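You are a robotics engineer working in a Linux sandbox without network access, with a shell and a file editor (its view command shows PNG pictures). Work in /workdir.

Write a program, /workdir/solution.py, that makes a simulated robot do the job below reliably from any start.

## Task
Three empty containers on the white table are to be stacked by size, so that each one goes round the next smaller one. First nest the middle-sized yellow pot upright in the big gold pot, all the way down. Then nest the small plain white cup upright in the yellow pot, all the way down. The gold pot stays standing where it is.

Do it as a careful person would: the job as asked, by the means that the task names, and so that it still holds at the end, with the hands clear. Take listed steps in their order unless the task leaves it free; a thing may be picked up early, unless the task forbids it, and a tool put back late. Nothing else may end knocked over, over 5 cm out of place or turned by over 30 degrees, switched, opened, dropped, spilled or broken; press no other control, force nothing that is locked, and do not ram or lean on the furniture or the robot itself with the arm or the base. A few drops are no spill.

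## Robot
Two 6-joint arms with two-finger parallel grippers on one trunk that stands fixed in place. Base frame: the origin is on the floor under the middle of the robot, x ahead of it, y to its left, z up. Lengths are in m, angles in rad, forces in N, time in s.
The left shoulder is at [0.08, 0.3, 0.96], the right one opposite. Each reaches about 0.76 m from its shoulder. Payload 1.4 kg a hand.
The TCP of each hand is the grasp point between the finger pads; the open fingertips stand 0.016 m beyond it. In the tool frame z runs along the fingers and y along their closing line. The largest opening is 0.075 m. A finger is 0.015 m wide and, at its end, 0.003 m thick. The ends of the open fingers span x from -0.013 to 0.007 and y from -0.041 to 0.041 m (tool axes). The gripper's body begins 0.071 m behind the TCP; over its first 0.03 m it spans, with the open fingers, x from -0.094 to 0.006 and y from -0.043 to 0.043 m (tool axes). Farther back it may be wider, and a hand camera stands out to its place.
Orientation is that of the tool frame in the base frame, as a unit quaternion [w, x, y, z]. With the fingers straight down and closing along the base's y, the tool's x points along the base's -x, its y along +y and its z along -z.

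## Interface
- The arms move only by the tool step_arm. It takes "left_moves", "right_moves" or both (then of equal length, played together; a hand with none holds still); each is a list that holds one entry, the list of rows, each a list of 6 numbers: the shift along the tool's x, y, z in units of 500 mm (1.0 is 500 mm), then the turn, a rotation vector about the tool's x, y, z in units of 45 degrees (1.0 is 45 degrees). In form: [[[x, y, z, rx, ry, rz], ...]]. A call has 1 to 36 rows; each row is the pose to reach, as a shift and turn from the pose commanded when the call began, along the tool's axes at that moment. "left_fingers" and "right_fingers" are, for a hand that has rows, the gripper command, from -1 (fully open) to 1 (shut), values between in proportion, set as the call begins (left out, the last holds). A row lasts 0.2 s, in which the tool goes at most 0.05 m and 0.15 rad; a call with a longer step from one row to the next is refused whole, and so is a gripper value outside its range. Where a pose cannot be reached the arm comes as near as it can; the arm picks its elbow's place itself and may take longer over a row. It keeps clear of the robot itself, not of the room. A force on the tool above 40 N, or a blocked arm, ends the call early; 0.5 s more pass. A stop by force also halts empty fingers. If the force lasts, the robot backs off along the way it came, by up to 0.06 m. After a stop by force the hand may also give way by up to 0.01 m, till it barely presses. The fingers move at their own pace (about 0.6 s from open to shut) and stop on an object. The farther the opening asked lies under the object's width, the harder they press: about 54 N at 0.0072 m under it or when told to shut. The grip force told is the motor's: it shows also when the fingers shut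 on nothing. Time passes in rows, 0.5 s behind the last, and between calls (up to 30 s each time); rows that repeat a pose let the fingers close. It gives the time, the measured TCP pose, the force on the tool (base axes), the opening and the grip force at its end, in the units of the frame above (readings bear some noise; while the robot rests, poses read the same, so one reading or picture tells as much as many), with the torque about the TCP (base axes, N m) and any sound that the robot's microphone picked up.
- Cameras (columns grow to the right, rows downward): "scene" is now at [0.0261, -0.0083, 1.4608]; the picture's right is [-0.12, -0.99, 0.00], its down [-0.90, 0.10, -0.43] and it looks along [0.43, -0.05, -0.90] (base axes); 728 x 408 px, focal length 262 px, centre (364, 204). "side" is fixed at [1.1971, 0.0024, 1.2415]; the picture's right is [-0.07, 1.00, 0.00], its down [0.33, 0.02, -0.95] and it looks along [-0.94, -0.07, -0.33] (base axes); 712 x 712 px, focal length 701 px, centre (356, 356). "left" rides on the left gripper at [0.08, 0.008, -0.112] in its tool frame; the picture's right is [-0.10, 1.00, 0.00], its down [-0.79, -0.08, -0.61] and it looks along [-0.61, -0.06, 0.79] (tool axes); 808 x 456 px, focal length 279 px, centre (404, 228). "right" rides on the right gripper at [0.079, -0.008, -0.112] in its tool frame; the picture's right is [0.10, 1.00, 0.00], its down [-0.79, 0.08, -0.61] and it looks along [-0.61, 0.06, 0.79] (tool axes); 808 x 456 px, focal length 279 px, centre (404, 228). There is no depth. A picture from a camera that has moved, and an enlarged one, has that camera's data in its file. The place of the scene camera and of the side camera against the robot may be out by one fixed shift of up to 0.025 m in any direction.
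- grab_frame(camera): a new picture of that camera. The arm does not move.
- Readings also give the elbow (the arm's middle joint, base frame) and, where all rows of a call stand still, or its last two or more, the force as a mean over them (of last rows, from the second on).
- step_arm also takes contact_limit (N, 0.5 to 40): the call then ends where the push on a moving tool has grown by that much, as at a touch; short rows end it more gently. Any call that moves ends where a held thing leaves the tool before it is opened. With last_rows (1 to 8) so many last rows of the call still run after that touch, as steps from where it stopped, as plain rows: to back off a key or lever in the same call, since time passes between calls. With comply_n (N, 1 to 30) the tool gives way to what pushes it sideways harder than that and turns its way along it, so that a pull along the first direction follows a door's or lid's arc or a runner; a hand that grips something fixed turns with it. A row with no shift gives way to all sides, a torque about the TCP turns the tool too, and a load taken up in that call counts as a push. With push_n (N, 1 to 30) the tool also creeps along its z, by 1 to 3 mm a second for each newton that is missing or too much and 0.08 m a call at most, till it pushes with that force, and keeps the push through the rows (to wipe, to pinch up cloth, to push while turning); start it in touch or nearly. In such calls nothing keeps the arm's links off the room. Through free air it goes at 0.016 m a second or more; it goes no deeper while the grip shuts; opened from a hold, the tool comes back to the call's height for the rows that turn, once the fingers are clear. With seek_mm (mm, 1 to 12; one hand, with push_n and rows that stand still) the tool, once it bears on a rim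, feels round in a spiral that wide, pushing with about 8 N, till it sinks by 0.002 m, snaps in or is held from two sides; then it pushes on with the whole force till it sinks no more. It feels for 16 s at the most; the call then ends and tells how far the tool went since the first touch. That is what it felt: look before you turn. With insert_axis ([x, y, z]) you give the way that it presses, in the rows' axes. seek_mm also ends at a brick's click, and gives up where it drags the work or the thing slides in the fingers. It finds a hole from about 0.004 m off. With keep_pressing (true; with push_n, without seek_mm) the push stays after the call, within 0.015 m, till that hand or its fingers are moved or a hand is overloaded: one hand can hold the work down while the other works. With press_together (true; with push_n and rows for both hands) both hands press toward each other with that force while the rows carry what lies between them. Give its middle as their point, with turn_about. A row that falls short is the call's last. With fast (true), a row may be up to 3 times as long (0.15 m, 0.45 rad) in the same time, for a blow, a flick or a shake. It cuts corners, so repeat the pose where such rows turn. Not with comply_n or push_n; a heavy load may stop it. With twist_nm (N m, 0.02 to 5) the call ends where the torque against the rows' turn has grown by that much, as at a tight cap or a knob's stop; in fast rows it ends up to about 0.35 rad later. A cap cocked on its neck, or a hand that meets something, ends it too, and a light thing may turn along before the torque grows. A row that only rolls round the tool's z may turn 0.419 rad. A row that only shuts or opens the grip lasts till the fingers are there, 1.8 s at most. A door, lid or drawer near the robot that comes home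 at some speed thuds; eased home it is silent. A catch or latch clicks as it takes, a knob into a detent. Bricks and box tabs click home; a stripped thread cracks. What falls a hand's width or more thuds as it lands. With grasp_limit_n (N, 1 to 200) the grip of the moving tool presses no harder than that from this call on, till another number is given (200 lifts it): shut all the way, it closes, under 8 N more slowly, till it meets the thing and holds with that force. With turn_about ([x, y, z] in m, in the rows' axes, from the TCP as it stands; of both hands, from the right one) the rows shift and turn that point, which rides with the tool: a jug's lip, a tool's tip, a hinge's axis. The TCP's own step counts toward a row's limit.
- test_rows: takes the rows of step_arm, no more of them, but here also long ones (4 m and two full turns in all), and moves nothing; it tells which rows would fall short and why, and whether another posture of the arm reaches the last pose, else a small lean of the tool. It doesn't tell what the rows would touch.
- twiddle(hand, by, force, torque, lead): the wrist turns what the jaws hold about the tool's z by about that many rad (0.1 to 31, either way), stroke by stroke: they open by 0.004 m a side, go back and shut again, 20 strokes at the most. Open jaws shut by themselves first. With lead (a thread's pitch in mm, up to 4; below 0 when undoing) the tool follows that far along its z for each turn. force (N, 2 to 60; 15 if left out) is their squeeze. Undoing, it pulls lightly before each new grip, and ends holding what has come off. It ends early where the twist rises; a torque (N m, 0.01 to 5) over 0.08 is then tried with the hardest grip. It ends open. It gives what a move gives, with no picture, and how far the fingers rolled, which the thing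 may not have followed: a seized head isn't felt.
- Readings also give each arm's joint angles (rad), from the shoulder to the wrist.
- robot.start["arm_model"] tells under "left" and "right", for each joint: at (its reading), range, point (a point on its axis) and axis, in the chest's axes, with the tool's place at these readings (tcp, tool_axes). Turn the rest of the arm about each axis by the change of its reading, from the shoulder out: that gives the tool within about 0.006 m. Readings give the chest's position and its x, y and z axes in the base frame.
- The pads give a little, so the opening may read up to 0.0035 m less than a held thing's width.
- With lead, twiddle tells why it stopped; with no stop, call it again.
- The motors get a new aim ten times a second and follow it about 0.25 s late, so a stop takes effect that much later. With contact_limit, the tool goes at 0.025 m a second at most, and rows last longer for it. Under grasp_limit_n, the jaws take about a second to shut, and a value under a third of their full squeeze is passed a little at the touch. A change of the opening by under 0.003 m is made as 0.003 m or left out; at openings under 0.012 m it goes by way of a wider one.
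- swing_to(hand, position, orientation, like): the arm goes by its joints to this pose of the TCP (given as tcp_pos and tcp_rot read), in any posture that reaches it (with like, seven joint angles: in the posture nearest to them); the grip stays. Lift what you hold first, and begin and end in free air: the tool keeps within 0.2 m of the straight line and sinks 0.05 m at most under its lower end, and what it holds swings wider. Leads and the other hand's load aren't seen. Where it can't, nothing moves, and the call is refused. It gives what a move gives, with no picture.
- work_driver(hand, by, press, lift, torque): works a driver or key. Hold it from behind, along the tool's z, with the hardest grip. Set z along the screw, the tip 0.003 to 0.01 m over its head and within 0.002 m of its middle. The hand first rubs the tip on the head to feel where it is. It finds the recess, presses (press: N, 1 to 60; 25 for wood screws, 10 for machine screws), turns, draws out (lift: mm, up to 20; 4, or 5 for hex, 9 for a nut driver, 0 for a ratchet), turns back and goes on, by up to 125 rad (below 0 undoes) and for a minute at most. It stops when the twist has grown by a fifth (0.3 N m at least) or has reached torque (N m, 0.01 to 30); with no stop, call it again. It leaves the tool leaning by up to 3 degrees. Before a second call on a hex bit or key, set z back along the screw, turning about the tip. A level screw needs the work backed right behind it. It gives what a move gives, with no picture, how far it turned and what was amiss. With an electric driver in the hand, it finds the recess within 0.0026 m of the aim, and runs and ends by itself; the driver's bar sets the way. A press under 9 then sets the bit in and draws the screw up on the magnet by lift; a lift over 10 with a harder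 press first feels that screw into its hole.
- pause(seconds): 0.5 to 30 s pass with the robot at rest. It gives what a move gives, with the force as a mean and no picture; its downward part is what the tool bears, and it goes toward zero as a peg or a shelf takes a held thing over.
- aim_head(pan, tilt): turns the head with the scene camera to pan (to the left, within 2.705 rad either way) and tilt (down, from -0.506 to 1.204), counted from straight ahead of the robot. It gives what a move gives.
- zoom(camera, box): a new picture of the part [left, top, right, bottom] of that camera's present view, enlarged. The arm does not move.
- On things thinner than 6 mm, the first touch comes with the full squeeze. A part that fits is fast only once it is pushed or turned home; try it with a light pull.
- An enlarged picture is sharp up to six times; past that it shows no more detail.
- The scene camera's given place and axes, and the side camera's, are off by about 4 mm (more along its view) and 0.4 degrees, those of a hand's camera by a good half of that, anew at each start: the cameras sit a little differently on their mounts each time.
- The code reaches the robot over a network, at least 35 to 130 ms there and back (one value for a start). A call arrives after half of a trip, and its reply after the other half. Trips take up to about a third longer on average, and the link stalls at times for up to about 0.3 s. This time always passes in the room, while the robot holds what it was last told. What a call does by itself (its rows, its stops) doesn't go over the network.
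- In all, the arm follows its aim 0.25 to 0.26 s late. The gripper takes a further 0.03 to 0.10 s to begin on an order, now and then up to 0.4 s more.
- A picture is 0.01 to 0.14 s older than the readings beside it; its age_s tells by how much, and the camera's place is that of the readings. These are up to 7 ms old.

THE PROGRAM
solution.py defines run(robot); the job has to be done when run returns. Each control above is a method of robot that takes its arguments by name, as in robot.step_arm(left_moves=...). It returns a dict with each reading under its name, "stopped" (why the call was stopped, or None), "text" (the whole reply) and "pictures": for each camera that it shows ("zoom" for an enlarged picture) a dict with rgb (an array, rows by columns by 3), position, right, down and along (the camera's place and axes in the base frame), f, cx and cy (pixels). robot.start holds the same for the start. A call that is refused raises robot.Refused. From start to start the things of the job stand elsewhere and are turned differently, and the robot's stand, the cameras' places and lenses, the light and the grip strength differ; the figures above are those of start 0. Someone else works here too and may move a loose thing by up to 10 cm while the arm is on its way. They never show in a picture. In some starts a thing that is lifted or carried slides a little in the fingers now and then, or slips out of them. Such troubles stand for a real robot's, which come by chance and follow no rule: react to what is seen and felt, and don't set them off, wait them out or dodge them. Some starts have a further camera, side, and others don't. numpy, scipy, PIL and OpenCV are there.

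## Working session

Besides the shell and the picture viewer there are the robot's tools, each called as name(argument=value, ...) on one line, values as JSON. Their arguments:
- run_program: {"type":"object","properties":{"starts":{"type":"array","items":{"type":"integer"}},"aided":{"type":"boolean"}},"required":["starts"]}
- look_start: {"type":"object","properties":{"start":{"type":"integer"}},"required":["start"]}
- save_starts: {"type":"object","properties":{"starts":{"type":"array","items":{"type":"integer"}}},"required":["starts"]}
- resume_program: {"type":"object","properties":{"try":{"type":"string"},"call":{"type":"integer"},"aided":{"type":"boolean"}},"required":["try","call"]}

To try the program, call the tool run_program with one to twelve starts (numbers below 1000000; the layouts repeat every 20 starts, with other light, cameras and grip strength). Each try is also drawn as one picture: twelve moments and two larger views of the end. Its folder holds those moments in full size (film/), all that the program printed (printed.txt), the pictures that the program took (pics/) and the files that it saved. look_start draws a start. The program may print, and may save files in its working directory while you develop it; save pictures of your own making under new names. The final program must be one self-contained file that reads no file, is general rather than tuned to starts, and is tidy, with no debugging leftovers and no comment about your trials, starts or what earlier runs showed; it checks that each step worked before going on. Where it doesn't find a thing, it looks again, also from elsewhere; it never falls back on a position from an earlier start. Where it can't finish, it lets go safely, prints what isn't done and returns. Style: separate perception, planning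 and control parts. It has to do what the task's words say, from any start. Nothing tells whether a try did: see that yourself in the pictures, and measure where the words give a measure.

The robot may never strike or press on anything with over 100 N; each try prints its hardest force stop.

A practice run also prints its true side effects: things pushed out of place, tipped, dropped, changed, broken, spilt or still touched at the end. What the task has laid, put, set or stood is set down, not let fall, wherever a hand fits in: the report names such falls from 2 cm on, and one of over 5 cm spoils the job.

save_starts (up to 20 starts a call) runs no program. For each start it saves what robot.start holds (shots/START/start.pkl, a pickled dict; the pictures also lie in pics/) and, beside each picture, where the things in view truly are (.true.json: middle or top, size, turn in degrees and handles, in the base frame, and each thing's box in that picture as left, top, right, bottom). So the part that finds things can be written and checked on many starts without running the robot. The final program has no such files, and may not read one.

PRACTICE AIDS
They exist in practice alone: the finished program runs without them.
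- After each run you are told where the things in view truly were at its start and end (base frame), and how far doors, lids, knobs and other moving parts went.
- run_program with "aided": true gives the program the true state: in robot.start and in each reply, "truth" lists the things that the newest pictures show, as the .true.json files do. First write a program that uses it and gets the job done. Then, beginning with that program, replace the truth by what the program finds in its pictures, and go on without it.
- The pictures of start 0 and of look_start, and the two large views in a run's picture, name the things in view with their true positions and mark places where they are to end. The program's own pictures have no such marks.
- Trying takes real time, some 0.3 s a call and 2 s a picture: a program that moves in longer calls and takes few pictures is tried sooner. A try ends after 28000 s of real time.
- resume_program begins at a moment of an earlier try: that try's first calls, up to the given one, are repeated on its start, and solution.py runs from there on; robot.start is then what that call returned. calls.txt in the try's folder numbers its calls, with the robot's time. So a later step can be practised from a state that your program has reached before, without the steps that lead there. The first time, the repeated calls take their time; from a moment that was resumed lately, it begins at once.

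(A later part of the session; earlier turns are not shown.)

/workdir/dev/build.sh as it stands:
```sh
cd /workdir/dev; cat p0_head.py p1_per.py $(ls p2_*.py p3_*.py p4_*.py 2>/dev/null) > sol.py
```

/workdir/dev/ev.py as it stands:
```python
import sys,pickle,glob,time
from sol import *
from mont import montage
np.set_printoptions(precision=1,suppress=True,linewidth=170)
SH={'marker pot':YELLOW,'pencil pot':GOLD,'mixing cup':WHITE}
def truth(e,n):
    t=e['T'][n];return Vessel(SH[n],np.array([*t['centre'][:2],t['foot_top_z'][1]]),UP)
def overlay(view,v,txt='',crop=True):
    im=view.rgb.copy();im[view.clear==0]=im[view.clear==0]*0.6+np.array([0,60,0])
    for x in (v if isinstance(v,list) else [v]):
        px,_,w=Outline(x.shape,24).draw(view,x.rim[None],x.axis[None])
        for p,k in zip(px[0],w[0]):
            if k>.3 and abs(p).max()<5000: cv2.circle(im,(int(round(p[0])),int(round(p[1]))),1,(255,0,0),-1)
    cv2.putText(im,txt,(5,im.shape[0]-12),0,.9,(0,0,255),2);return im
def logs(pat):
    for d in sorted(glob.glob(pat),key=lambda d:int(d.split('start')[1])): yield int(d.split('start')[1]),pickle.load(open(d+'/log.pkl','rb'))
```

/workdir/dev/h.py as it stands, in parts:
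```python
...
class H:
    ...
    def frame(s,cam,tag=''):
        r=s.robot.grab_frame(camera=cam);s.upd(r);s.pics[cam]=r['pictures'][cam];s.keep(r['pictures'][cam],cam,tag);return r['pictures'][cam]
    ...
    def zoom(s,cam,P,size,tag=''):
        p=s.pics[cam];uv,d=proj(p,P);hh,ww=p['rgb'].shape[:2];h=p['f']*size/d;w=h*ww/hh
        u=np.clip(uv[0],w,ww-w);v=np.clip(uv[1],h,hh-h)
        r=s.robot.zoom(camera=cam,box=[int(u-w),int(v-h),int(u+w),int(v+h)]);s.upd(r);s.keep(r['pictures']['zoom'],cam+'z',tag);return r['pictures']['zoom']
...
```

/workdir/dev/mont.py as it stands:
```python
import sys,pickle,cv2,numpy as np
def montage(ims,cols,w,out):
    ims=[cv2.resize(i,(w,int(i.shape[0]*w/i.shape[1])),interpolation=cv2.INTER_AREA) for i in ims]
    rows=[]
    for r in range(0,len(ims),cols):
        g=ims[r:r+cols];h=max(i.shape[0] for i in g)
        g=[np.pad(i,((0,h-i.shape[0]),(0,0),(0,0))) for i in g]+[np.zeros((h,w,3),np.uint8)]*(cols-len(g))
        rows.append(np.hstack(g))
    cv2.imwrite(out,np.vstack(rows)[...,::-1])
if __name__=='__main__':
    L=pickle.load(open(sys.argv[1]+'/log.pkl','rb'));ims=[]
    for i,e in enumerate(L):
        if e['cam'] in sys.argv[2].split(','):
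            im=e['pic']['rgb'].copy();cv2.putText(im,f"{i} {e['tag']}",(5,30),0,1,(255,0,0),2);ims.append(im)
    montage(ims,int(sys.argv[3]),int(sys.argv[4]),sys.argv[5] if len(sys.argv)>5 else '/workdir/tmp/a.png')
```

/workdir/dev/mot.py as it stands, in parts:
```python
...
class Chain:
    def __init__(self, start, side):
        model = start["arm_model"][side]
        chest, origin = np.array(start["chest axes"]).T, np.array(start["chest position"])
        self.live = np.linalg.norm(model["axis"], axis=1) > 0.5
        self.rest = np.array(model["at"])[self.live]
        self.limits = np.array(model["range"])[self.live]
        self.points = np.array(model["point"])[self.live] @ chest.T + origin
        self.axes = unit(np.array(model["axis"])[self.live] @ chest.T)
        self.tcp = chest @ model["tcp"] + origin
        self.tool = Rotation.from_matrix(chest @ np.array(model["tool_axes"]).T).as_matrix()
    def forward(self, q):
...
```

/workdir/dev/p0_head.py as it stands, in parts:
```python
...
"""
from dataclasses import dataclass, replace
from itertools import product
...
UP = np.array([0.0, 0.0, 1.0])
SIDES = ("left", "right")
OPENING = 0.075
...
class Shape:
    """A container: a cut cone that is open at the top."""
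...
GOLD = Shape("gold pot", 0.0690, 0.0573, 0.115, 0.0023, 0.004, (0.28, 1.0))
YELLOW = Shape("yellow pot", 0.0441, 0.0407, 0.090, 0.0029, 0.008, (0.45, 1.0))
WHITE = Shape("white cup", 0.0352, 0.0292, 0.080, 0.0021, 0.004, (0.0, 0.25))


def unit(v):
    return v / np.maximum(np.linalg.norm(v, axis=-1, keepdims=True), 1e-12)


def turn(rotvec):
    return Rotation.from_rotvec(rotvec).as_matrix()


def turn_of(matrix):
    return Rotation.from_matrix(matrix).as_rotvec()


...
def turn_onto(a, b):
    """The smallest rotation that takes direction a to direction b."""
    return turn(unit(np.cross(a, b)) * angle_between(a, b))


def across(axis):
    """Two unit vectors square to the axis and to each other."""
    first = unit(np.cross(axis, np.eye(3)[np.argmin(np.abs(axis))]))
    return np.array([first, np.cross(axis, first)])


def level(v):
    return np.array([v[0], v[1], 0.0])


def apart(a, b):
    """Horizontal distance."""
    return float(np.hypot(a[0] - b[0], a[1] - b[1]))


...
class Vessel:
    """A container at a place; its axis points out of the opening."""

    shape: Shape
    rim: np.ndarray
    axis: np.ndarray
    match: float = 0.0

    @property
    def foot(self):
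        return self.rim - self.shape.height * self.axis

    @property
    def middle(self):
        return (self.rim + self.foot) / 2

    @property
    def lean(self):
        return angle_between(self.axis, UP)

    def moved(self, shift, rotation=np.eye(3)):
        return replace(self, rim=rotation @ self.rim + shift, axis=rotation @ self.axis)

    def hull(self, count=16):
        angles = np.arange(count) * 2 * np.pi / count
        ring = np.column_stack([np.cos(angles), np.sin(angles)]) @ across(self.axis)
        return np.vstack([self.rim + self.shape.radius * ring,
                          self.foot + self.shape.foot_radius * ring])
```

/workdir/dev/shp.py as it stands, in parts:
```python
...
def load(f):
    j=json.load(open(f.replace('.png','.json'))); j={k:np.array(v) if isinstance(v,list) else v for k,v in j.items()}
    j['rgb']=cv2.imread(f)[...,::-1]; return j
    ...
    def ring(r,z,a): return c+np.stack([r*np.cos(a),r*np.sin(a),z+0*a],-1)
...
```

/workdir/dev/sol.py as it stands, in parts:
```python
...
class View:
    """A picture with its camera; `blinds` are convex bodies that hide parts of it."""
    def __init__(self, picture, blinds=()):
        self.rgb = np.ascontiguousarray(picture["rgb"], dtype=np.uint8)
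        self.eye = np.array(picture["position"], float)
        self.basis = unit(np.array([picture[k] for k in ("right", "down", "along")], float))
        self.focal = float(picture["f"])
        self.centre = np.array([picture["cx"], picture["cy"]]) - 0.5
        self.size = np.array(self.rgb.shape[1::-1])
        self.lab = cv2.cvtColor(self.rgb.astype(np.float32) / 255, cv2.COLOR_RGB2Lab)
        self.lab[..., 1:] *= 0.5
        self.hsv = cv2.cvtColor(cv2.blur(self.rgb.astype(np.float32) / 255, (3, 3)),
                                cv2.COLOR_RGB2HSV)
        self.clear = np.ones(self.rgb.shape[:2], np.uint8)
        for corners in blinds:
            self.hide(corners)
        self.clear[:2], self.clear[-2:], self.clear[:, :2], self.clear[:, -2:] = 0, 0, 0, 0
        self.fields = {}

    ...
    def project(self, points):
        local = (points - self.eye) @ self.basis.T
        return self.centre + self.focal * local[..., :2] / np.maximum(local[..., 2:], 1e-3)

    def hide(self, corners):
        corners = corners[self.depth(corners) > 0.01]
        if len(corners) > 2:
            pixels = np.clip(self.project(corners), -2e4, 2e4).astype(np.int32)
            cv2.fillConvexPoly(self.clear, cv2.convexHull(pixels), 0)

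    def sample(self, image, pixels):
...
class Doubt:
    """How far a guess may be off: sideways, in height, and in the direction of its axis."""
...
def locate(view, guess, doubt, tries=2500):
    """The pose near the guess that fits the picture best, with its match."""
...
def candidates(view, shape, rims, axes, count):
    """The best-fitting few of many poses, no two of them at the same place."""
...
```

```bash
cd /workdir/dev; cat > p2_plan.py <<'E'
# ---------------------------------------------------------------------------
# Planning
# ---------------------------------------------------------------------------

class Chain:
    """The kinematics of one arm, in the base frame.  A pose is (position, rotation)."""

    def __init__(self, start, side):
        model = start["arm_model"][side]
        chest, origin = np.array(start["chest axes"]).T, np.array(start["chest position"])
        self.live = np.linalg.norm(model["axis"], axis=1) > 0.5
        self.rest = np.array(model["at"])[self.live]
        self.limits = np.array(model["range"])[self.live].T + [[0.02], [-0.02]]
        self.points = np.array(model["point"])[self.live] @ chest.T + origin
        self.axes = unit(np.array(model["axis"])[self.live] @ chest.T)
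        self.tcp = chest @ model["tcp"] + origin
        self.tool = Rotation.from_matrix(chest @ np.array(model["tool_axes"]).T).as_matrix()
        self.base, shoulder, elbow, forearm, yaw, roll = self.points
        wrist = roll + self.axes[5] * ((yaw - roll) @ self.axes[5])
        self.wrist = self.tool.T @ (wrist - self.tcp)
        self.wrist_link = np.linalg.norm(np.cross(self.axes[4], wrist - forearm))
        self.shoulder = apart(shoulder, self.base), shoulder[2]
        self.length = np.linalg.norm(elbow - shoulder) + np.linalg.norm(forearm - elbow)

    def frames(self, joints):
        """The tool's pose, and a point and the axis of each joint."""
        rotation, shift, points, axes = np.eye(3), np.zeros(3), [], []
        for point, axis, step in zip(self.points, self.axes,
                                     turn(self.axes * (joints - self.rest)[:, None])):
            points.append(rotation @ point + shift)
            axes.append(rotation @ axis)
            shift = shift + rotation @ (point - step @ point)
            rotation = rotation @ step
        return (rotation @ self.tcp + shift, rotation @ self.tool), np.array(points), np.array(axes)

    def forward(self, joints):
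        return self.frames(joints)[0]

    def inverse(self, pose, joints):
        """Joint angles for the pose, near the given ones, and the error that remains."""
        for _ in range(40):
            (position, rotation), points, axes = self.frames(joints)
            error = np.r_[pose[0] - position, 0.2 * turn_of(pose[1] @ rotation.T)]
            if np.linalg.norm(error) < 5e-5:
                break
            jacobian = np.vstack([np.cross(axes, position - points).T, 0.2 * axes.T])
            step = jacobian.T @ np.linalg.solve(jacobian @ jacobian.T + 2e-5 * np.eye(6), error)
            joints = np.clip(joints + step / max(1.0, np.abs(step).max() / 0.2), *self.limits)
        return joints, float(np.linalg.norm(error))

    def bearing(self, point):
        return float(np.arctan2(point[1] - self.base[1], point[0] - self.base[0]))

    def slack(self, pose):
        """How far the arm is from being stretched straight; below zero out of reach."""
        wrist = pose[0] + pose[1] @ self.wrist
        outward = unit(level(wrist - self.base))
        along = unit(np.array([pose[1][:, 2] @ outward, pose[1][2, 2]]))
        forearm = np.array([apart(wrist, self.base), wrist[2]]) - self.wrist_link * along
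        return self.length - float(np.linalg.norm(forearm - self.shoulder))

    def reaches(self, pose):
        joints = self.rest.copy()
        joints[0] += (self.bearing(pose[0]) - self.bearing(self.tcp)) * self.axes[0][2]
        return self.inverse(pose, joints)[1] < 1e-3


def box(xs, ys, zs):
    return np.array(list(product(xs, ys, zs)))


def gripper_parts(gap):
    """Corners of the two fingers and of their rail, in the tool frame."""
    finger = np.vstack([box((-0.013, 0.009), (-0.002, 0.006), (0.019,)),
                        box((-0.094, 0.008), (-0.002, 0.032), (-0.062,))]) + [0.0, gap / 2, 0.0]
    return [finger, finger * [1, -1, 1], box((-0.094, 0.006), (-0.055, 0.055), (-0.062, -0.1))]


WRIST_PARTS = [box((-0.08, -0.008), (-0.036, 0.036), (-0.1, -0.2)),
               box((0.07, 0.1), (-0.02, 0.02), (-0.105, -0.135)),
               box((0.0, 0.07), (-0.015, 0.015), (-0.105, -0.135))]
HAND_POINTS = np.vstack([(part[:, None] + part).reshape(-1, 3) / 2
                         for part in gripper_parts(0.065) + WRIST_PARTS])
PLATFORM_FRONT, PLATFORM_TOP = 0.17, 0.89

EASY_TILT, STEEP_TILT = np.radians([28.0, 44.0])
TILTS = np.radians([12.0, 20.0, 28.0, 33.0, 38.0, 42.0, 45.0, 48.0, 51.0, 53.0])
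HEADINGS = (0.0, 0.25, -0.25, 0.5, -0.5, 0.75, -0.75, 1.0, -1.0)
LEAST_SLACK = 0.008
LEAST_ROOM = 0.008
HEADROOM = 0.025
HOVER_LEAN = np.radians(8.0)
RELAY_COST = 1.2


def attitude(heading, tilt):
    """The tool pointing down, tilted toward the heading, with a level closing line."""
    ahead = np.array([np.cos(heading), np.sin(heading), 0.0])
    z = ahead * np.sin(tilt) - UP * np.cos(tilt)
    y = np.cross(UP, ahead)
    return np.column_stack([np.cross(y, z), y, z])


def grip_for(shape, tilt):
    """Where a container should sit in the tool frame when taken with this tilt."""
    axis = attitude(0.0, tilt).T @ UP
    depth = np.interp(tilt, np.radians([30.0, 45.0, 53.0]), [0.009, 0.006, 0.004])
    return Vessel(shape, depth * axis, axis)


def tool_pose(grip, foot, heading, lean=0.0):
    """The pose that puts the gripped container's foot there, upright but for the lean."""
    rotation = attitude(heading, np.arctan2(-grip.axis[0], -grip.axis[2]))
    swing = turn(-lean * rotation[:, 1])
    rotation = swing @ turn_onto(rotation @ grip.axis, UP) @ rotation
    return foot - rotation @ grip.foot, rotation


def reachable_pose(arm, grip, foot, heading, most_lean):
    """The most upright such pose that the arm reaches."""
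    for lean in np.linspace(0.0, most_lean, 21):
        pose = tool_pose(grip, foot, heading, lean)
        if arm.slack(pose) >= LEAST_SLACK:
            break
    return pose


def room(pose, obstacles):
    """The hand's least distance from the containers and from the robot's own platform."""
    points = pose[0] + HAND_POINTS @ pose[1].T
    least = np.maximum(points[:, 0] - PLATFORM_FRONT, points[:, 2] - PLATFORM_TOP).min()
    for other in obstacles:
        beside = np.linalg.norm((points - other.rim)[:, :2], axis=1) - other.shape.radius
        least = min(least, np.maximum(beside, points[:, 2] - other.rim[2]).min())
    return least


def shortfall(value, plenty):
    return (1.5 * max(1.0 - value / plenty, 0.0)) ** 2


def stance(arm, grip, foot, lift, obstacles):
    """(Cost, heading) of the best way to have the container there and `lift` above it."""
    options = []
    for offset in HEADINGS:
        heading = arm.chain.bearing(foot) + offset
        pose = tool_pose(grip, foot, heading)
        slack = min(arm.slack(pose), arm.slack(tool_pose(grip, foot + lift * UP, heading, HOVER_LEAN)))
        if slack < LEAST_SLACK and offset == 0.0:
            break
        free = room(pose, obstacles)
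        if slack >= LEAST_SLACK and free >= LEAST_ROOM:
            options.append((offset ** 2 + shortfall(slack, 0.035) + shortfall(free, 0.035), heading, pose))
    for cost, heading, pose in sorted(options, key=lambda option: option[0]):
        if arm.reaches(pose):
            return cost, heading
    return np.inf, None


@dataclass(frozen=True)
class Scene:
    """What is known of the table: the containers that stand on it, and places that are on it."""

    vessels: dict
    places: list

    @property
    def table(self):
        return self.vessels[GOLD].foot[2]

    @property
    def clear_height(self):
        return max(vessel.rim[2] for vessel in self.vessels.values()) + HEADROOM

    def others(self, *shapes):
        return [vessel for shape, vessel in self.vessels.items() if shape not in shapes]

    def free_spots(self, shape):
        """Spots between the places where containers have stood, clear of the others."""
        spots = []
        for shares in product(range(7), repeat=len(self.places)):
            if sum(shares) == 6:
                spot = level(np.dot(shares, self.places) / 6) + self.table * UP
                if all(apart(spot, other.rim) > shape.radius + other.shape.radius + 0.03
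                       for other in self.others(shape)):
                    spots.append(spot)
        return spots


@dataclass(frozen=True)
class Leg:
    """One carry by one arm: into the next container if `nests`, else onto the table."""

    arm: object
    grip: Vessel
    from_heading: float
    foot: np.ndarray
    to_heading: float
    nests: bool
    cost: float


def tilt_cost(tilt):
    return ((tilt - EASY_TILT) / 0.35) ** 2 + (max(tilt - STEEP_TILT, 0.0) / 0.09) ** 2


def put_down(arm, grip, scene, spot):
    """(Foot, cost, heading) for putting the container on a spot, or with None into its nest."""
    shape = grip.shape
    if spot is not None:
        return spot, *stance(arm, grip, spot, 0.04, scene.others(shape))
    foot = scene.vessels[OUTER[shape]].seat
    lift = scene.clear_height - foot[2]
    return foot, *stance(arm, grip, foot, lift, scene.others(shape, GOLD, OUTER[shape]))


def best_leg(arms, shape, scene, origin, spot):
    """The cheapest carry from the origin (None: already held) to the spot (None: the nest)."""
    best = None
    for tilt, arm in product(sorted(TILTS, key=tilt_cost) if origin is not None else [EASY_TILT], arms):
        cost, start = tilt_cost(tilt), None
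        if best and cost >= best.cost:
            break
        grip = arm.load if origin is None else grip_for(shape, tilt)
        foot, effort, end = put_down(arm, grip, scene, spot)
        cost += effort
        if origin is not None and cost < np.inf:
            effort, start = stance(arm, grip, origin, 0.04, scene.others(shape))
            cost += effort
        if cost < (best.cost if best else np.inf):
            best = Leg(arm, grip, start, foot, end, spot is None, cost)
    return best


def plan_leg(takers, arms, shape, scene, origin):
    """The next carry toward the nest: straight there if that is easy, else by way of the table."""
    best = best_leg(takers, shape, scene, origin, None)
    least = best.cost if best else np.inf
    for spot in scene.free_spots(shape):
        if least <= RELAY_COST + 0.05 or (origin is not None and apart(spot, origin) < 0.04):
            continue
        second = best_leg(arms, shape, scene, spot, None)
        if second and second.cost + RELAY_COST < least:
            first = best_leg(takers, shape, scene, origin, spot)
            if first and first.cost + second.cost + RELAY_COST < least:
                best, least = first, first.cost + second.cost + RELAY_COST
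    return best


def level_way(arm, grip, start, end, start_heading, end_heading):
    """Poses that take the gripped container's foot along a straight line."""
    count = int(np.linalg.norm(end - start) / 0.04) + 1
    return [reachable_pose(arm, grip, start + share * (end - start),
                           start_heading + share * (end_heading - start_heading), 0.45)
            for share in np.arange(1, count + 1) / count]


E
python - <<'E'
import re
s=open('/workdir/dev/p0_head.py').read()
s=s.replace('''WHITE = Shape("white cup", 0.0352, 0.0292, 0.080, 0.0021, 0.004, (0.0, 0.25))
''','''WHITE = Shape("white cup", 0.0352, 0.0292, 0.080, 0.0021, 0.004, (0.0, 0.25))
OUTER = {YELLOW: GOLD, WHITE: YELLOW}


class Trouble(Exception):
    """A step did not work out; the table has to be looked at again."""
''')
s=s.replace('''    @property
    def middle(self):''','''    @property
    def seat(self):
        """The middle of its floor, inside."""
        return self.foot + self.shape.floor * self.axis

    @property
    def middle(self):''')
open('/workdir/dev/p0_head.py','w').write(s)
E
grep -h "goal of" -A3 ../shots/0/pics/*.true.json | head; cat ../shots/0/pics/000_scene.true.json | head -60
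```

```text
{"time_s": 0.0, "things": [{"name": "marker pot", "centre": [0.593, 0.047, 0.805], "size": [0.09, 0.086, 0.09], "yaw": 175.0, "tilt": 0, "foot_top_z": [0.76, 0.85], "box": [308, 113, 338, 152]}, {"name": "pencil pot", "centre": [0.527, -0.248, 0.818], "size": [0.14, 0.133, 0.115], "yaw": 108.0, "tilt": 0, "foot_top_z": [0.76, 0.875], "box": [398, 108, 443, 164]}, {"name": "mixing cup", "centre": [0.424, 0.256, 0.8], "size": [0.072, 0.07, 0.08], "yaw": 57.0, "tilt": 0, "foot_top_z": [0.76, 0.84], "box": [239, 169, 272, 201]}]}
```

```bash
cd /workdir/dev; cat > p3_ctl.py <<'E'
# ---------------------------------------------------------------------------
# Control
# ---------------------------------------------------------------------------

BRISK, GENTLE, CREEP = 0.035, 0.02, 0.008     # the longest step of a row
TURN_STEP = 0.11
MOST_ROWS = 36
FRICTION = np.array([4.0, 12.0, 8.0, 6.0, 6.0, 5.5]) * 1e-3     # how far each joint trails its aim
SLIM = 0.012


def between(poses, marks, at):
    """The pose at a mark on the path through the poses."""
    k = min(int(np.searchsorted(marks, at, side="right")), len(poses) - 1)
    share = (at - marks[k - 1]) / (marks[k] - marks[k - 1])
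    (p0, r0), (p1, r1) = poses[k - 1], poses[k]
    return p0 + share * (p1 - p0), r0 @ turn(share * turn_of(r0.T @ r1))


class Arm:
    """One arm, driven in the frame of the head camera.

    The joint readings misplace the hand by some millimetres and degrees.  `offset`
    and `twist` make up for that and are renewed from the hand camera's pictures.
    """

    def __init__(self, rig, side):
        self.rig, self.side = rig, side
        self.chain = Chain(rig.readings, side)
        self.offset, self.twist = np.zeros(3), np.eye(3)
        self.aim, self.lead = self.joints(), np.zeros(6)
        self.load = None

    def read(self, name):
        return np.array(self.rig.readings[f"{self.side}_{name}"], float)

    def read_pose(self):
        return self.read("tcp_pos"), Rotation.from_quat(np.roll(self.read("tcp_rot"), -1)).as_matrix()

    def joints(self):
        return self.chain.inverse(self.read_pose(), self.read("joint angles")[self.chain.live])[0]

    @property
    def gap(self):
        return float(self.read("finger_gap"))

    @property
    def pose(self):
        position, rotation = self.read_pose()
        return position + self.offset, rotation @ self.twist

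    @property
    def heading(self):
        x, y, _ = np.cross(self.pose[1][:, 1], UP)
        return float(np.arctan2(y, x))

    @property
    def held(self):
        return self.load.moved(*self.pose)

    def to_readings(self, pose):
        return pose[0] - self.offset, pose[1] @ self.twist.T

    def slack(self, pose):
        return self.chain.slack(self.to_readings(pose))

    def reaches(self, pose):
        return self.chain.reaches(self.to_readings(pose))

    def parts(self):
        """Convex bodies that make up the gripper."""
        position, rotation = self.pose
        return [position + part @ rotation.T for part in gripper_parts(self.gap)]

    def bulk(self):
        """Convex bodies that make up the whole arm, with what it holds."""
        position, rotation = self.pose
        joints = self.chain.frames(self.joints())[1] + self.offset
        ball = 0.04 * np.vstack([np.eye(3), -np.eye(3), unit(box(*[(-1.0, 1.0)] * 3))])
        links = [np.vstack([a + ball, b + ball]) for a, b in zip(joints[1:4], joints[2:5])]
        wrist = [position + part @ rotation.T for part in WRIST_PARTS]
        return self.parts() + wrist + links + ([self.held.hull()] if self.load else [])

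    def corrected(self, picture):
        """A picture of the hand camera, with the camera where it is now believed to be."""
        (read_at, read_as), (position, rotation) = self.read_pose(), self.pose
        change = rotation @ read_as.T
        return dict(picture, position=position + change @ (picture["position"] - read_at),
                    **{axis: change @ picture[axis] for axis in ("right", "down", "along")})

    def calibrate(self, seen, known):
        """Correct the hand's pose so that a container it has seen comes to be where it is known."""
        position, rotation = self.pose
        change = turn_onto(seen.axis, known.axis)
        self.twist = self.twist @ rotation.T @ change @ rotation
        self.offset = self.offset + known.rim - position - change @ (seen.rim - position)

    def grasped(self, seen):
        position, rotation = self.pose
        self.load = seen.moved(-rotation.T @ position, rotation.T)

    def play(self, aims, gap=None):
        """Send joint aims as rows; returns why the robot stopped early, if it did."""
        for first in range(0, len(aims), MOST_ROWS):
            chunk = aims[first:first + MOST_ROWS]
            origin, axes = self.chain.forward(self.aim)
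            rows = [np.r_[axes.T @ (position - origin) / 0.5,
                          turn_of(axes.T @ rotation) / (np.pi / 4)].tolist()
                    for position, rotation in map(self.chain.forward, chunk)]
            order = {f"{self.side}_moves": [rows]}
            if gap is not None:
                order[f"{self.side}_fingers"] = float(1.0 - 2.0 * gap / OPENING)
            stopped = self.rig.act("step_arm", **order)
            if stopped:
                self.aim, self.lead = self.joints(), np.zeros(6)
                return stopped
            self.aim = chunk[-1]
        return None

    def go(self, way, speed=BRISK, gap=None, touching=False):
        """Pass smoothly through the poses, each joint led by as much as friction holds it back."""
        joints, lead, aims = self.aim - self.lead, self.lead, []
        poses = [self.chain.forward(joints)] + [self.to_readings(pose) for pose in way]
        marks = np.cumsum([0.0] + [max(np.linalg.norm(b[0] - a[0]) / speed,
                                       np.linalg.norm(turn_of(a[1].T @ b[1])) / TURN_STEP, 1e-6)
                                   for a, b in zip(poses, poses[1:])])
        for u in np.linspace(0.0, 1.0, max(int(1.5 * marks[-1]) + 2, 3))[1:]:
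            reached, error = self.chain.inverse(between(poses, marks, marks[-1] * u * u * (3 - 2 * u)), joints)
            if error > 0.006:
                raise Trouble(f"the {self.side} arm cannot reach its way")
            joints, lead = reached, np.clip(lead + 8.0 * (reached - joints), -FRICTION, FRICTION)
            aims.append(joints + lead)
        self.lead = lead
        stopped = self.play(aims + aims[-1:], gap)
        if not touching:
            measured = self.joints()
            self.lead = np.clip(self.aim - measured, -FRICTION, FRICTION)
            self.aim = measured + self.lead
        if stopped:
            raise Trouble(stopped)

    def settle(self, way, speed=GENTLE):
        """Go, then make up for what is still missing."""
        self.go(way, speed)
        if np.linalg.norm(self.pose[0] - way[-1][0]) > 0.003:
            self.go(way[-1:], CREEP)

    def fingers(self, gap):
        self.play([self.aim] * 4, gap)


class Rig:
    """The robot with its newest readings."""

    def __init__(self, robot):
        self.robot, self.readings = robot, robot.start
        self.arms = [Arm(self, side) for side in SIDES]

    def act(self, control, **arguments):
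        try:
            self.readings = getattr(self.robot, control)(**arguments)
        except self.robot.Refused as refusal:
            raise Trouble(f"{control} was refused: {refusal}") from refusal
        return self.readings["stopped"]

    def arm_of(self, camera):
        return next((arm for arm in self.arms if arm.side == camera), None)

    def view_of(self, camera, picture):
        arm = self.arm_of(camera)
        if arm:
            return View(arm.corrected(picture), arm.parts())
        return View(picture, [part for arm in self.arms for part in arm.bulk()])

    def view(self, camera):
        return self.view_of(camera, self.robot.grab_frame(camera=camera)["pictures"][camera])

    def close_up(self, camera, overview, vessel):
        """An enlarged view of the part of the overview that shows the vessel."""
        share = np.clip(0.24 * overview.focal / overview.depth(vessel.middle) / overview.size[1], 1 / 6, 1)
        half = overview.size * share / 2
        middle = np.clip(overview.project(vessel.middle), half, overview.size - half)
        frame = [int(x) for x in np.r_[middle - half, middle + half]]
        return self.view_of(camera, self.robot.zoom(camera=camera, box=frame)["pictures"]["zoom"])


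E
cat > p4_job.py <<'E'
# ---------------------------------------------------------------------------
# The job
# ---------------------------------------------------------------------------

TABLE = 0.76
SURE = 0.55
LOOKOUTS = [((0.25, 1.0), (0.4, -0.1)), ((-0.2, 0.9), (0.9, -0.5)), ((0.6, 0.9), (-0.1, 0.2))]
ATTEMPTS = 14


def standing(shape, foot):
    return Vessel(shape, foot + shape.height * UP, UP)


def is_nested(scene, shape):
    inner, outer = scene.vessels.get(shape), scene.vessels.get(OUTER[shape])
    return bool(inner and outer and inner.lean < 0.12
                and apart(inner.rim, outer.rim) < outer.shape.radius - shape.radius + 0.004
                and abs(inner.foot[2] - outer.seat[2]) < 0.012)


def find_standing(rig, camera, overview, shape, table):
    xs, ys = np.meshgrid(np.arange(0.12, 0.9, 0.008), np.arange(-0.7, 0.8, 0.008))
    rims = np.column_stack([xs.ravel(), ys.ravel(), np.full(xs.size, table + shape.height)])
    for guess in candidates(overview, shape, rims, np.tile(UP, (len(rims), 1)), 4):
        seen = locate(rig.close_up(camera, overview, guess), guess, Doubt(0.02, 0.02, 0.02))
        if seen.match >= SURE and abs(seen.foot[2] - table) < 0.05:
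            return replace(seen, axis=UP)
    return None


def find_within(view, shape, outer):
    view = view.through(outer)
    seen = locate(view, standing(shape, outer.seat), Doubt(0.01, 0.004, 0.02))
    return replace(seen, axis=UP) if seen.match >= SURE else None


class Job:
    def __init__(self, robot):
        self.rig = Rig(robot)
        self.scene = Scene({}, [])

    def park(self, arm, bearing):
        position, rotation = arm.pose
        home = arm.chain.base + 0.26 * np.array([np.cos(bearing), np.sin(bearing), 0.0])
        home[2] = 1.05
        if arm.load:
            foot = arm.held.foot
            lifted = level(foot) + max(foot[2], self.scene.clear_height) * UP
            end = home + 0.06 * unit(level(home - arm.chain.base)) - 0.09 * UP
            arm.go(level_way(arm, arm.load, foot, lifted, arm.heading, arm.heading)
                   + level_way(arm, arm.load, lifted, end, arm.heading, bearing), GENTLE)
        elif np.linalg.norm(position - home) > 0.03:
            rise = [(position + (0.955 - position[2]) * UP, rotation)] if position[2] < 0.93 else []
            arm.go(rise + [(home, attitude(bearing, 0.7))], gap=SLIM)

    def survey(self):
        rig, found = self.rig, {}
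        wanted = [shape for shape in (GOLD, YELLOW, WHITE)
                  if not any(arm.load and arm.load.shape == shape for arm in rig.arms)]
        for (pan, tilt), bearings in LOOKOUTS:
            for arm, bearing in zip(rig.arms, bearings):
                self.park(arm, bearing)
            rig.act("aim_head", pan=pan, tilt=tilt)
            overview = rig.view("scene")
            for shape in wanted:
                if shape in found:
                    continue
                table = found[GOLD].foot[2] if GOLD in found else TABLE
                seen = find_standing(rig, "scene", overview, shape, table)
                if seen is None and OUTER.get(shape) in found and GOLD in found:
                    seen = find_within(rig.close_up("scene", overview, found[GOLD]), shape, found[OUTER[shape]])
                if seen:
                    found[shape] = seen
            if len(found) == len(wanted):
                places = self.scene.places or [vessel.foot for vessel in found.values()]
                self.scene = Scene(found, places)
                return
        raise Trouble("cannot find the " + " or the ".join(s.name for s in wanted if s not in found))

    def sight(self, arm, vessel, doubt):
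        seen = locate(self.rig.view(arm.side), vessel, doubt)
        if seen.match < SURE or apart(seen.rim, vessel.rim) > 3 * doubt.sideways:
            raise Trouble(f"the {vessel.shape.name} is not where it was")
        arm.calibrate(seen, vessel)

    def check_load(self, arm, doubt):
        if arm.gap > OPENING - 0.003:
            name, arm.load = arm.load.shape.name, None
            raise Trouble(f"the {name} is not in the hand")
        view = self.rig.view(arm.side)
        seen = locate(view, arm.held, doubt)
        if seen.match >= SURE:
            arm.grasped(seen)
        return view

    def fetch(self, leg):
        arm, shape, scene = leg.arm, leg.grip.shape, self.scene
        vessel = scene.vessels[shape]
        back = 0.05 * np.array([np.cos(leg.from_heading), np.sin(leg.from_heading), 0.0])
        high = vessel.foot + (scene.clear_height + 0.05 - vessel.rim[2]) * UP
        arm.go([reachable_pose(arm, leg.grip, high - back, leg.from_heading, 0.3)], gap=SLIM)
        self.sight(arm, vessel, Doubt(0.02, 0.012, 0.06))
        leg = plan_leg([arm], self.rig.arms, shape, scene, vessel.foot)
        if leg is None:
            raise Trouble(f"the {arm.side} arm cannot take the {shape.name}")

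        def over(foot):
            return reachable_pose(arm, leg.grip, foot, leg.from_heading, 0.3)

        arm.settle([over(high - 0.02 * UP), over(vessel.foot + 0.035 * UP)])
        self.sight(arm, vessel, Doubt(0.008, 0.006, 0.04))
        for _ in range(3):
            arm.settle([over(vessel.foot)], CREEP)
            self.sight(arm, vessel, Doubt(0.004, 0.004, 0.025))
            if np.linalg.norm(arm.pose[0] - over(vessel.foot)[0]) < 0.003:
                break
        arm.fingers(OPENING)
        if arm.gap > OPENING - 0.003:
            arm.fingers(SLIM)
            raise Trouble(f"the fingers missed the {shape.name}")
        arm.load = leg.grip
        self.scene = replace(scene, vessels={s: v for s, v in scene.vessels.items() if s != shape})
        arm.go([over(vessel.foot + 0.04 * UP)], CREEP)
        self.check_load(arm, Doubt(0.006, 0.005, 0.07))
        return leg

    def sight_nest(self, arm, doubt):
        view = self.check_load(arm, Doubt(0.003, 0.003, 0.04))
        view.hide(arm.held.hull())
        gold = self.scene.vessels[GOLD]
        seen = locate(view, gold, doubt)
        if seen.match < 0.3 or apart(seen.rim, gold.rim) > 3 * doubt.sideways:
            raise Trouble("the gold pot is not where it was")
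        arm.calibrate(seen, gold)

    def deliver(self, leg):
        arm, scene = leg.arm, self.scene
        shape, heading = arm.load.shape, leg.to_heading

        def over(foot):
            return reachable_pose(arm, arm.load, foot, heading, 0.3)

        foot = arm.held.foot
        lifted, hover = (level(p) + scene.clear_height * UP for p in (foot, leg.foot))
        aside = np.array([-np.sin(heading), np.cos(heading), 0.0])
        beside = hover + 0.11 * aside * np.sign(aside @ (foot - hover)) if leg.nests else hover
        arm.go(level_way(arm, arm.load, foot, lifted, arm.heading, arm.heading)
               + level_way(arm, arm.load, lifted, beside, arm.heading, heading), GENTLE)
        if leg.nests:
            self.sight_nest(arm, Doubt(0.015, 0.01, 0.04))
            outer = scene.vessels[OUTER[shape]]
            for height in (hover[2], outer.rim[2] + 0.008, outer.rim[2] - 0.025, leg.foot[2] + 0.02):
                goal = level(leg.foot) + height * UP
                for _ in range(3):
                    arm.settle([over(goal)], GENTLE if height == hover[2] else CREEP)
                    self.sight_nest(arm, Doubt(0.005, 0.004, 0.02))
                    if apart(arm.held.foot, goal) < 0.004:
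                        break
        else:
            arm.settle([over(leg.foot + 0.03 * UP)])
            self.check_load(arm, Doubt(0.003, 0.003, 0.04))
        arm.go([over(leg.foot - 0.005 * UP)], CREEP, touching=True)
        grip, arm.load = arm.load, None
        arm.fingers(SLIM)
        arm.go(level_way(arm, grip, leg.foot, level(leg.foot) + (scene.clear_height + 0.05 - shape.height) * UP,
                         heading, heading), GENTLE)

    def advance(self):
        self.survey()
        carrier = next((arm for arm in self.rig.arms if arm.load), None)
        todo = [shape for shape in OUTER if not is_nested(self.scene, shape)]
        if not todo:
            return True
        shape = carrier.load.shape if carrier else todo[0]
        origin = None if carrier else self.scene.vessels[shape].foot
        leg = plan_leg([carrier] if carrier else self.rig.arms, self.rig.arms, shape, self.scene, origin)
        if leg is None:
            raise Trouble(f"there is no way to bring the {shape.name} to its place")
        self.deliver(leg if carrier else self.fetch(leg))
        return False

    def run(self):
        for _ in range(ATTEMPTS):
            try:
                if self.advance():
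                    print("Done: the cup stands in the yellow pot, and that in the gold pot.")
                    return
            except Trouble as trouble:
                print(f"Looking again: {trouble}.")
        print("Not done")


def run(robot):
    Job(robot).run()
E
python - <<'E'
s=open('/workdir/dev/p1_per.py').read()
s=s.replace('''    def hide(self, corners):
        corners = corners[self.depth(corners) > 0.01]
        if len(corners) > 2:
            pixels = np.clip(self.project(corners), -2e4, 2e4).astype(np.int32)
            cv2.fillConvexPoly(self.clear, cv2.convexHull(pixels), 0)
''','''    def cover(self, corners):
        """The pixels that a convex body covers."""
        mask = np.zeros_like(self.clear)
        corners = corners[self.depth(corners) > 0.01]
        if len(corners) > 2:
            pixels = np.clip(self.project(corners), -2e4, 2e4).astype(np.int32)
            cv2.fillConvexPoly(mask, cv2.convexHull(pixels), 1)
        return mask

    def without(self, corners):
        """This view, less what a convex body hides."""
        view = copy(self)
        view.clear = self.clear & (1 - self.cover(corners))
        return view

    def through(self, vessel):
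        """This view, but only what shows through the vessel's opening."""
        view = copy(self)
        view.clear = self.clear & self.cover(vessel.mouth(-2 * vessel.shape.wall))
        return view
''')
s=s.replace('''        for corners in blinds:
            self.hide(corners)
''','''        for corners in blinds:
            self.clear &= 1 - self.cover(corners)
''')
open('/workdir/dev/p1_per.py','w').write(s)
s=open('/workdir/dev/p0_head.py').read()
s=s.replace('from dataclasses','from copy import copy\nfrom dataclasses')
i=s.index('    def hull(self')
s=s[:i]+'''    def ring(self, middle, radius):
        angles = np.linspace(0.0, 2 * np.pi, 32, endpoint=False)
        return middle + radius * np.column_stack([np.cos(angles), np.sin(angles)]) @ across(self.axis)

    def mouth(self, margin=0.0):
        return self.ring(self.rim, self.shape.radius + margin)

    def hull(self, margin=0.002):
        return np.vstack([self.ring(self.rim + margin * self.axis, self.shape.radius + margin),
                          self.ring(self.foot - margin * self.axis, self.shape.foot_radius + margin)])


'''
open('/workdir/dev/p0_head.py','w').write(s)
s=open('/workdir/dev/p4_job.py').read()
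s=s.replace('''        view = self.check_load(arm, Doubt(0.003, 0.003, 0.04))
        view.hide(arm.held.hull())
''','''        view = self.check_load(arm, Doubt(0.003, 0.003, 0.04)).without(arm.held.hull())
''')
open('/workdir/dev/p4_job.py','w').write(s)
E
bash build.sh
cat > t6.py <<'E'
from ev import *
import sol
class R:
    def __init__(s,st): s.start=st
for s,L in list(logs('../runs/005_start*'))+list(logs('../runs/006_start*')):
    st=pickle.load(open(f'../shots/{s}/start.pkl','rb'));rig=Rig(R(st));e=L[0]
    V={SH[n]:truth(e,n) for n in SH};sc=Scene(V,[v.foot for v in V.values()]);t=time.time();o=[]
    for sh in (YELLOW,WHITE):
        for k in range(3):
            leg=plan_leg(rig.arms,rig.arms,sh,sc,sc.vessels[sh].foot)
            if leg is None: o.append('NONE');break
            a=leg.arm
            o.append(f"{sh.name[0]}:{a.side[0].upper()} t{np.degrees(np.arctan2(-leg.grip.axis[0],-leg.grip.axis[2])):.0f} h{leg.from_heading-a.chain.bearing(sc.vessels[sh].foot):.2f},{leg.to_heading-a.chain.bearing(leg.foot):.2f} c{leg.cost:.1f} {'N' if leg.nests else np.round(leg.foot[:2]*100)}")
            sc.vessels[sh]=standing(sh,leg.foot)
            if leg.nests: break
    # survey offline
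    v=View(e['pic']);t1=time.time();f=[]
    xs, ys = np.meshgrid(np.arange(0.12, 0.9, 0.008), np.arange(-0.7, 0.8, 0.008))
    for n in SH:
        sh=SH[n];rims = np.column_stack([xs.ravel(), ys.ravel(), np.full(xs.size, .76 + sh.height)])
        c=candidates(v,sh,rims,np.tile(UP,(len(rims),1)),4);f.append(n[:3]+' '+','.join(f"{x.match:.2f}{'*' if apart(x.rim,truth(e,n).rim)<.04 else ''}" for x in c))
    print(s,f'{t1-t:.1f}s',' | '.join(o));print('     ',f'{time.time()-t1:.1f}s',f)
E
python t6.py
```

```text
0 0.3s y:R t45 h0.00,0.00 c0.8 N | w:L t28 h0.00,0.00 c0.0 [46.  9.] | w:R t28 h0.00,0.00 c0.0 N
      1.4s ['mar 0.95*,0.41', 'pen 0.55*,0.33,0.26', 'mix 0.61,0.55,0.47*,0.43']
1 0.8s y:R t42 h0.00,0.00 c0.5 N | w:L t38 h0.00,0.00 c0.2 [58.  3.] | w:R t42 h0.00,0.00 c0.5 N
      1.3s ['mar 0.94*,0.30,0.21,0.20', 'pen 0.79*,0.23,0.21', 'mix 0.64*,0.59,0.57,0.56']
2 0.0s y:L t38 h0.00,0.00 c0.3 N | w:L t38 h0.00,0.00 c0.3 N
      1.3s ['mar 0.93*,0.60,0.33,0.23', 'pen 0.87*,0.42,0.28,0.23', 'mix 0.70*,0.62,0.54,0.46']
3 0.8s y:R t45 h0.00,0.00 c0.8 N | w:L t28 h0.00,0.00 c0.0 [55.  4.] | w:R t38 h-0.25,0.00 c0.3 N
      1.3s ['mar 0.93*,0.60,0.40,0.25', 'pen 0.91*,0.43,0.25', 'mix 0.65*,0.58,0.55,0.39']
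4 1.0s y:L t28 h0.00,0.00 c0.0 N | w:L t12 h-0.50,0.00 c1.3 N
      1.2s ['mar 0.94*,0.35,0.32', 'pen 0.89*,0.26', 'mix 0.75*,0.57,0.52,0.39']
5 0.3s y:R t38 h0.00,0.00 c0.4 N | w:L t28 h0.00,0.00 c0.0 [49.  5.] | w:R t28 h0.00,0.00 c0.0 N
      1.2s ['mar 0.93*,0.50,0.32,0.29', 'pen 0.91*,0.31,0.21', 'mix 0.68*,0.59,0.55,0.41']
6 1.9s NONE | w:L t28 h0.00,0.00 c0.0 [53. 13.] | w:R t51 h0.00,0.00 c3.6 N
      1.3s ['mar 0.91*,0.48,0.40,0.23', 'pen 0.89*,0.30,0.23', 'mix 0.64*,0.53,0.50,0.46']
7 0.0s y:L t38 h0.00,0.00 c0.2 N | w:L t33 h0.00,0.00 c0.2 N
      1.2s ['mar 0.91*,0.51,0.31,0.21', 'pen 0.87*', 'mix 0.68*,0.54,0.52,0.46']
8 1.0s y:R t28 h0.00,0.00 c0.0 N | w:L t48 h0.00,0.00 c2.3 N
      1.2s ['mar 0.97*,0.47,0.31,0.21', 'pen 0.91*,0.43', 'mix 0.75*,0.47,0.45,0.40']
9 1.0s y:L t28 h0.00,0.00 c0.0 [53.  9.] | y:R t38 h0.00,0.00 c0.4 N | w:L t28 h0.00,0.00 c0.0 [53.  9.] | w:R t38 h0.00,0.00 c0.3 N
      1.2s ['mar 0.96*,0.53,0.29', 'pen 0.92*,0.30', 'mix 0.68*,0.59,0.51,0.45']
10 0.1s y:R t38 h0.00,0.00 c0.2 N | w:L t42 h0.00,0.00 c0.5 N
      1.2s ['mar 0.82*,0.53,0.34', 'pen 0.83*', 'mix 0.70*,0.60,0.57,0.49']
11 0.6s y:R t38 h0.00,0.00 c0.2 N | w:L t28 h0.00,0.00 c0.0 [51.  1.] | w:R t28 h0.00,0.00 c0.0 N
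      1.3s ['mar 0.90*,0.52,0.30,0.24', 'pen 0.82*,0.34,0.24,0.21', 'mix 0.70*,0.56,0.48,0.38']
12 0.2s y:R t45 h0.00,0.00 c1.0 N | w:L t28 h0.00,0.00 c0.0 [49.  1.] | w:R t28 h0.00,0.00 c0.0 N
      1.2s ['mar 0.94*,0.50,0.47,0.22', 'pen 0.86*,0.29,0.24', 'mix 0.71*,0.56,0.55,0.49']
14 0.7s y:R t38 h0.00,0.00 c0.2 N | w:L t28 h0.00,0.00 c0.0 [53.  5.] | w:R t33 h-0.25,0.00 c0.2 N
      1.2s ['mar 0.94*,0.53,0.32,0.24', 'pen 0.92*,0.36', 'mix 0.80*,0.65,0.59,0.44']
15 0.0s y:L t28 h0.00,0.00 c0.0 N | w:L t28 h0.00,0.00 c0.0 N
      1.3s ['mar 0.94*,0.39,0.24,0.23', 'pen 0.92*,0.41', 'mix 0.67*,0.65,0.57,0.38']
16 0.4s y:R t28 h0.00,0.00 c0.0 N | w:L t28 h0.00,0.00 c0.0 [54. -0.] | w:R t28 h0.00,0.00 c0.0 N
      1.3s ['mar 0.95*,0.49,0.32,0.31', 'pen 0.88*,0.43,0.24', 'mix 0.70*,0.42,0.41,0.38']
17 0.1s y:R t38 h0.00,0.00 c0.4 N | w:L t38 h0.00,0.00 c0.3 N
      1.3s ['mar 0.95*,0.37,0.35,0.22', 'pen 0.94*,0.44', 'mix 0.78*,0.61,0.55,0.45']
19 0.5s y:L t33 h0.00,0.00 c0.1 [52.  0.] | y:R t28 h0.00,0.00 c0.0 N | w:L t28 h0.00,0.00 c0.0 [52.  0.] | w:R t28 h0.00,0.00 c0.0 N
      1.3s ['mar 0.96*,0.54,0.34,0.27', 'pen 0.77*,0.39', 'mix 0.66*,0.55,0.55,0.47']
```

```bash
cd /workdir/dev; cat > t7.py <<'E'
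from ev import *
class R:
    def __init__(s,st): s.start=st
L=pickle.load(open('../runs/005_start6/log.pkl','rb'));e=L[0]
st=pickle.load(open(f'../shots/6/start.pkl','rb'));rig=Rig(R(st))
V={SH[n]:truth(e,n) for n in SH};print(V)
a=rig.arms[1];f=V[YELLOW].foot
for t in (42,45,48,51,53,55):
    o=[]
    for off in (-.8,-.6,-.5,-.4,-.3,-.2,0,.6,.8,1):
        p=tool_pose(grip_for(YELLOW,np.radians(t)),f,a.chain.bearing(f)+off)
        o.append(f"{off}:{a.slack(p)*1e3:.0f}/{room(p,[V[GOLD]])*1e3:.0f}{'' if a.reaches(p) else 'x'}")
    print(t,' '.join(o))
E
python t7.py; ls ../runs/005_start6/film; python mont.py ../runs/005_start6 scene,scenez,left,right 3 600
```

```text
{Shape(name='yellow pot', radius=0.0441, foot_radius=0.0407, height=0.09, wall=0.0029, floor=0.008, saturation=(0.45, 1.0)): Vessel(shape=Shape(name='yellow pot', radius=0.0441, foot_radius=0.0407, height=0.09, wall=0.0029, floor=0.008, saturation=(0.45, 1.0)), rim=array([ 0.7, -0.1,  0.8]), axis=array([0., 0., 1.]), match=0.0), Shape(name='gold pot', radius=0.069, foot_radius=0.0573, height=0.115, wall=0.0023, floor=0.004, saturation=(0.28, 1.0)): Vessel(shape=Shape(name='gold pot', radius=0.069, foot_radius=0.0573, height=0.115, wall=0.0023, floor=0.004, saturation=(0.28, 1.0)), rim=array([ 0.5, -0.2,  0.9]), axis=array([0., 0., 1.]), match=0.0), Shape(name='white cup', radius=0.0352, foot_radius=0.0292, height=0.08, wall=0.0021, floor=0.004, saturation=(0.0, 0.25)): Vessel(shape=Shape(name='white cup', radius=0.0352, foot_radius=0.0292, height=0.08, wall=0.0021, floor=0.004, saturation=(0.0, 0.25)), rim=array([0.5, 0.3, 0.8]), axis=array([0., 0., 1.]), match=0.0)}
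42 -0.8:-56/46x -0.6:-38/39x -0.5:-31/35x -0.4:-25/19x -0.3:-21/2x -0.2:-18/-9x 0:-15/-17x 0.6:-38/-3x 0.8:-56/26x 1:-78/41x
45 -0.8:-47/45x -0.6:-28/37x -0.5:-21/35x -0.4:-15/19x -0.3:-10/2x -0.2:-6/-9x 0:-4/-18x 0.6:-28/-6x 0.8:-47/26x 1:-72/39x
48 -0.8:-39/44x -0.6:-19/35x -0.5:-11/33x -0.4:-4/19x -0.3:1/2 -0.2:5/-14 0:8/-24 0.6:-19/-6x 0.8:-39/26x 1:-66/37x
51 -0.8:-31/43x -0.6:-9/33x -0.5:-1/31 -0.4:6/19 -0.3:12/2 -0.2:15/-14 0:19/-28 0.6:-9/-7x 0.8:-31/26x 1:-59/35x
53 -0.8:-26/43x -0.6:-3/32x -0.5:6/29 -0.4:13/19 -0.3:18/2 -0.2:22/-14 0:26/-28 0.6:-3/-7x 0.8:-26/26x 1:-55/34x
55 -0.8:-21/42x -0.6:3/31 -0.5:12/28 -0.4:19/19 -0.3:25/2 -0.2:29/-14 0:32/-33 0.6:3/-7 0.8:-21/26x 1:-51/33x
00_0s.png
01_7s.png
02_9s.png
03_9s.png
04_14s.png
05_24s.png
06_29s.png
07_35s.png
08_40s.png
09_40s.png
10_46s.png
11_46s.png
```

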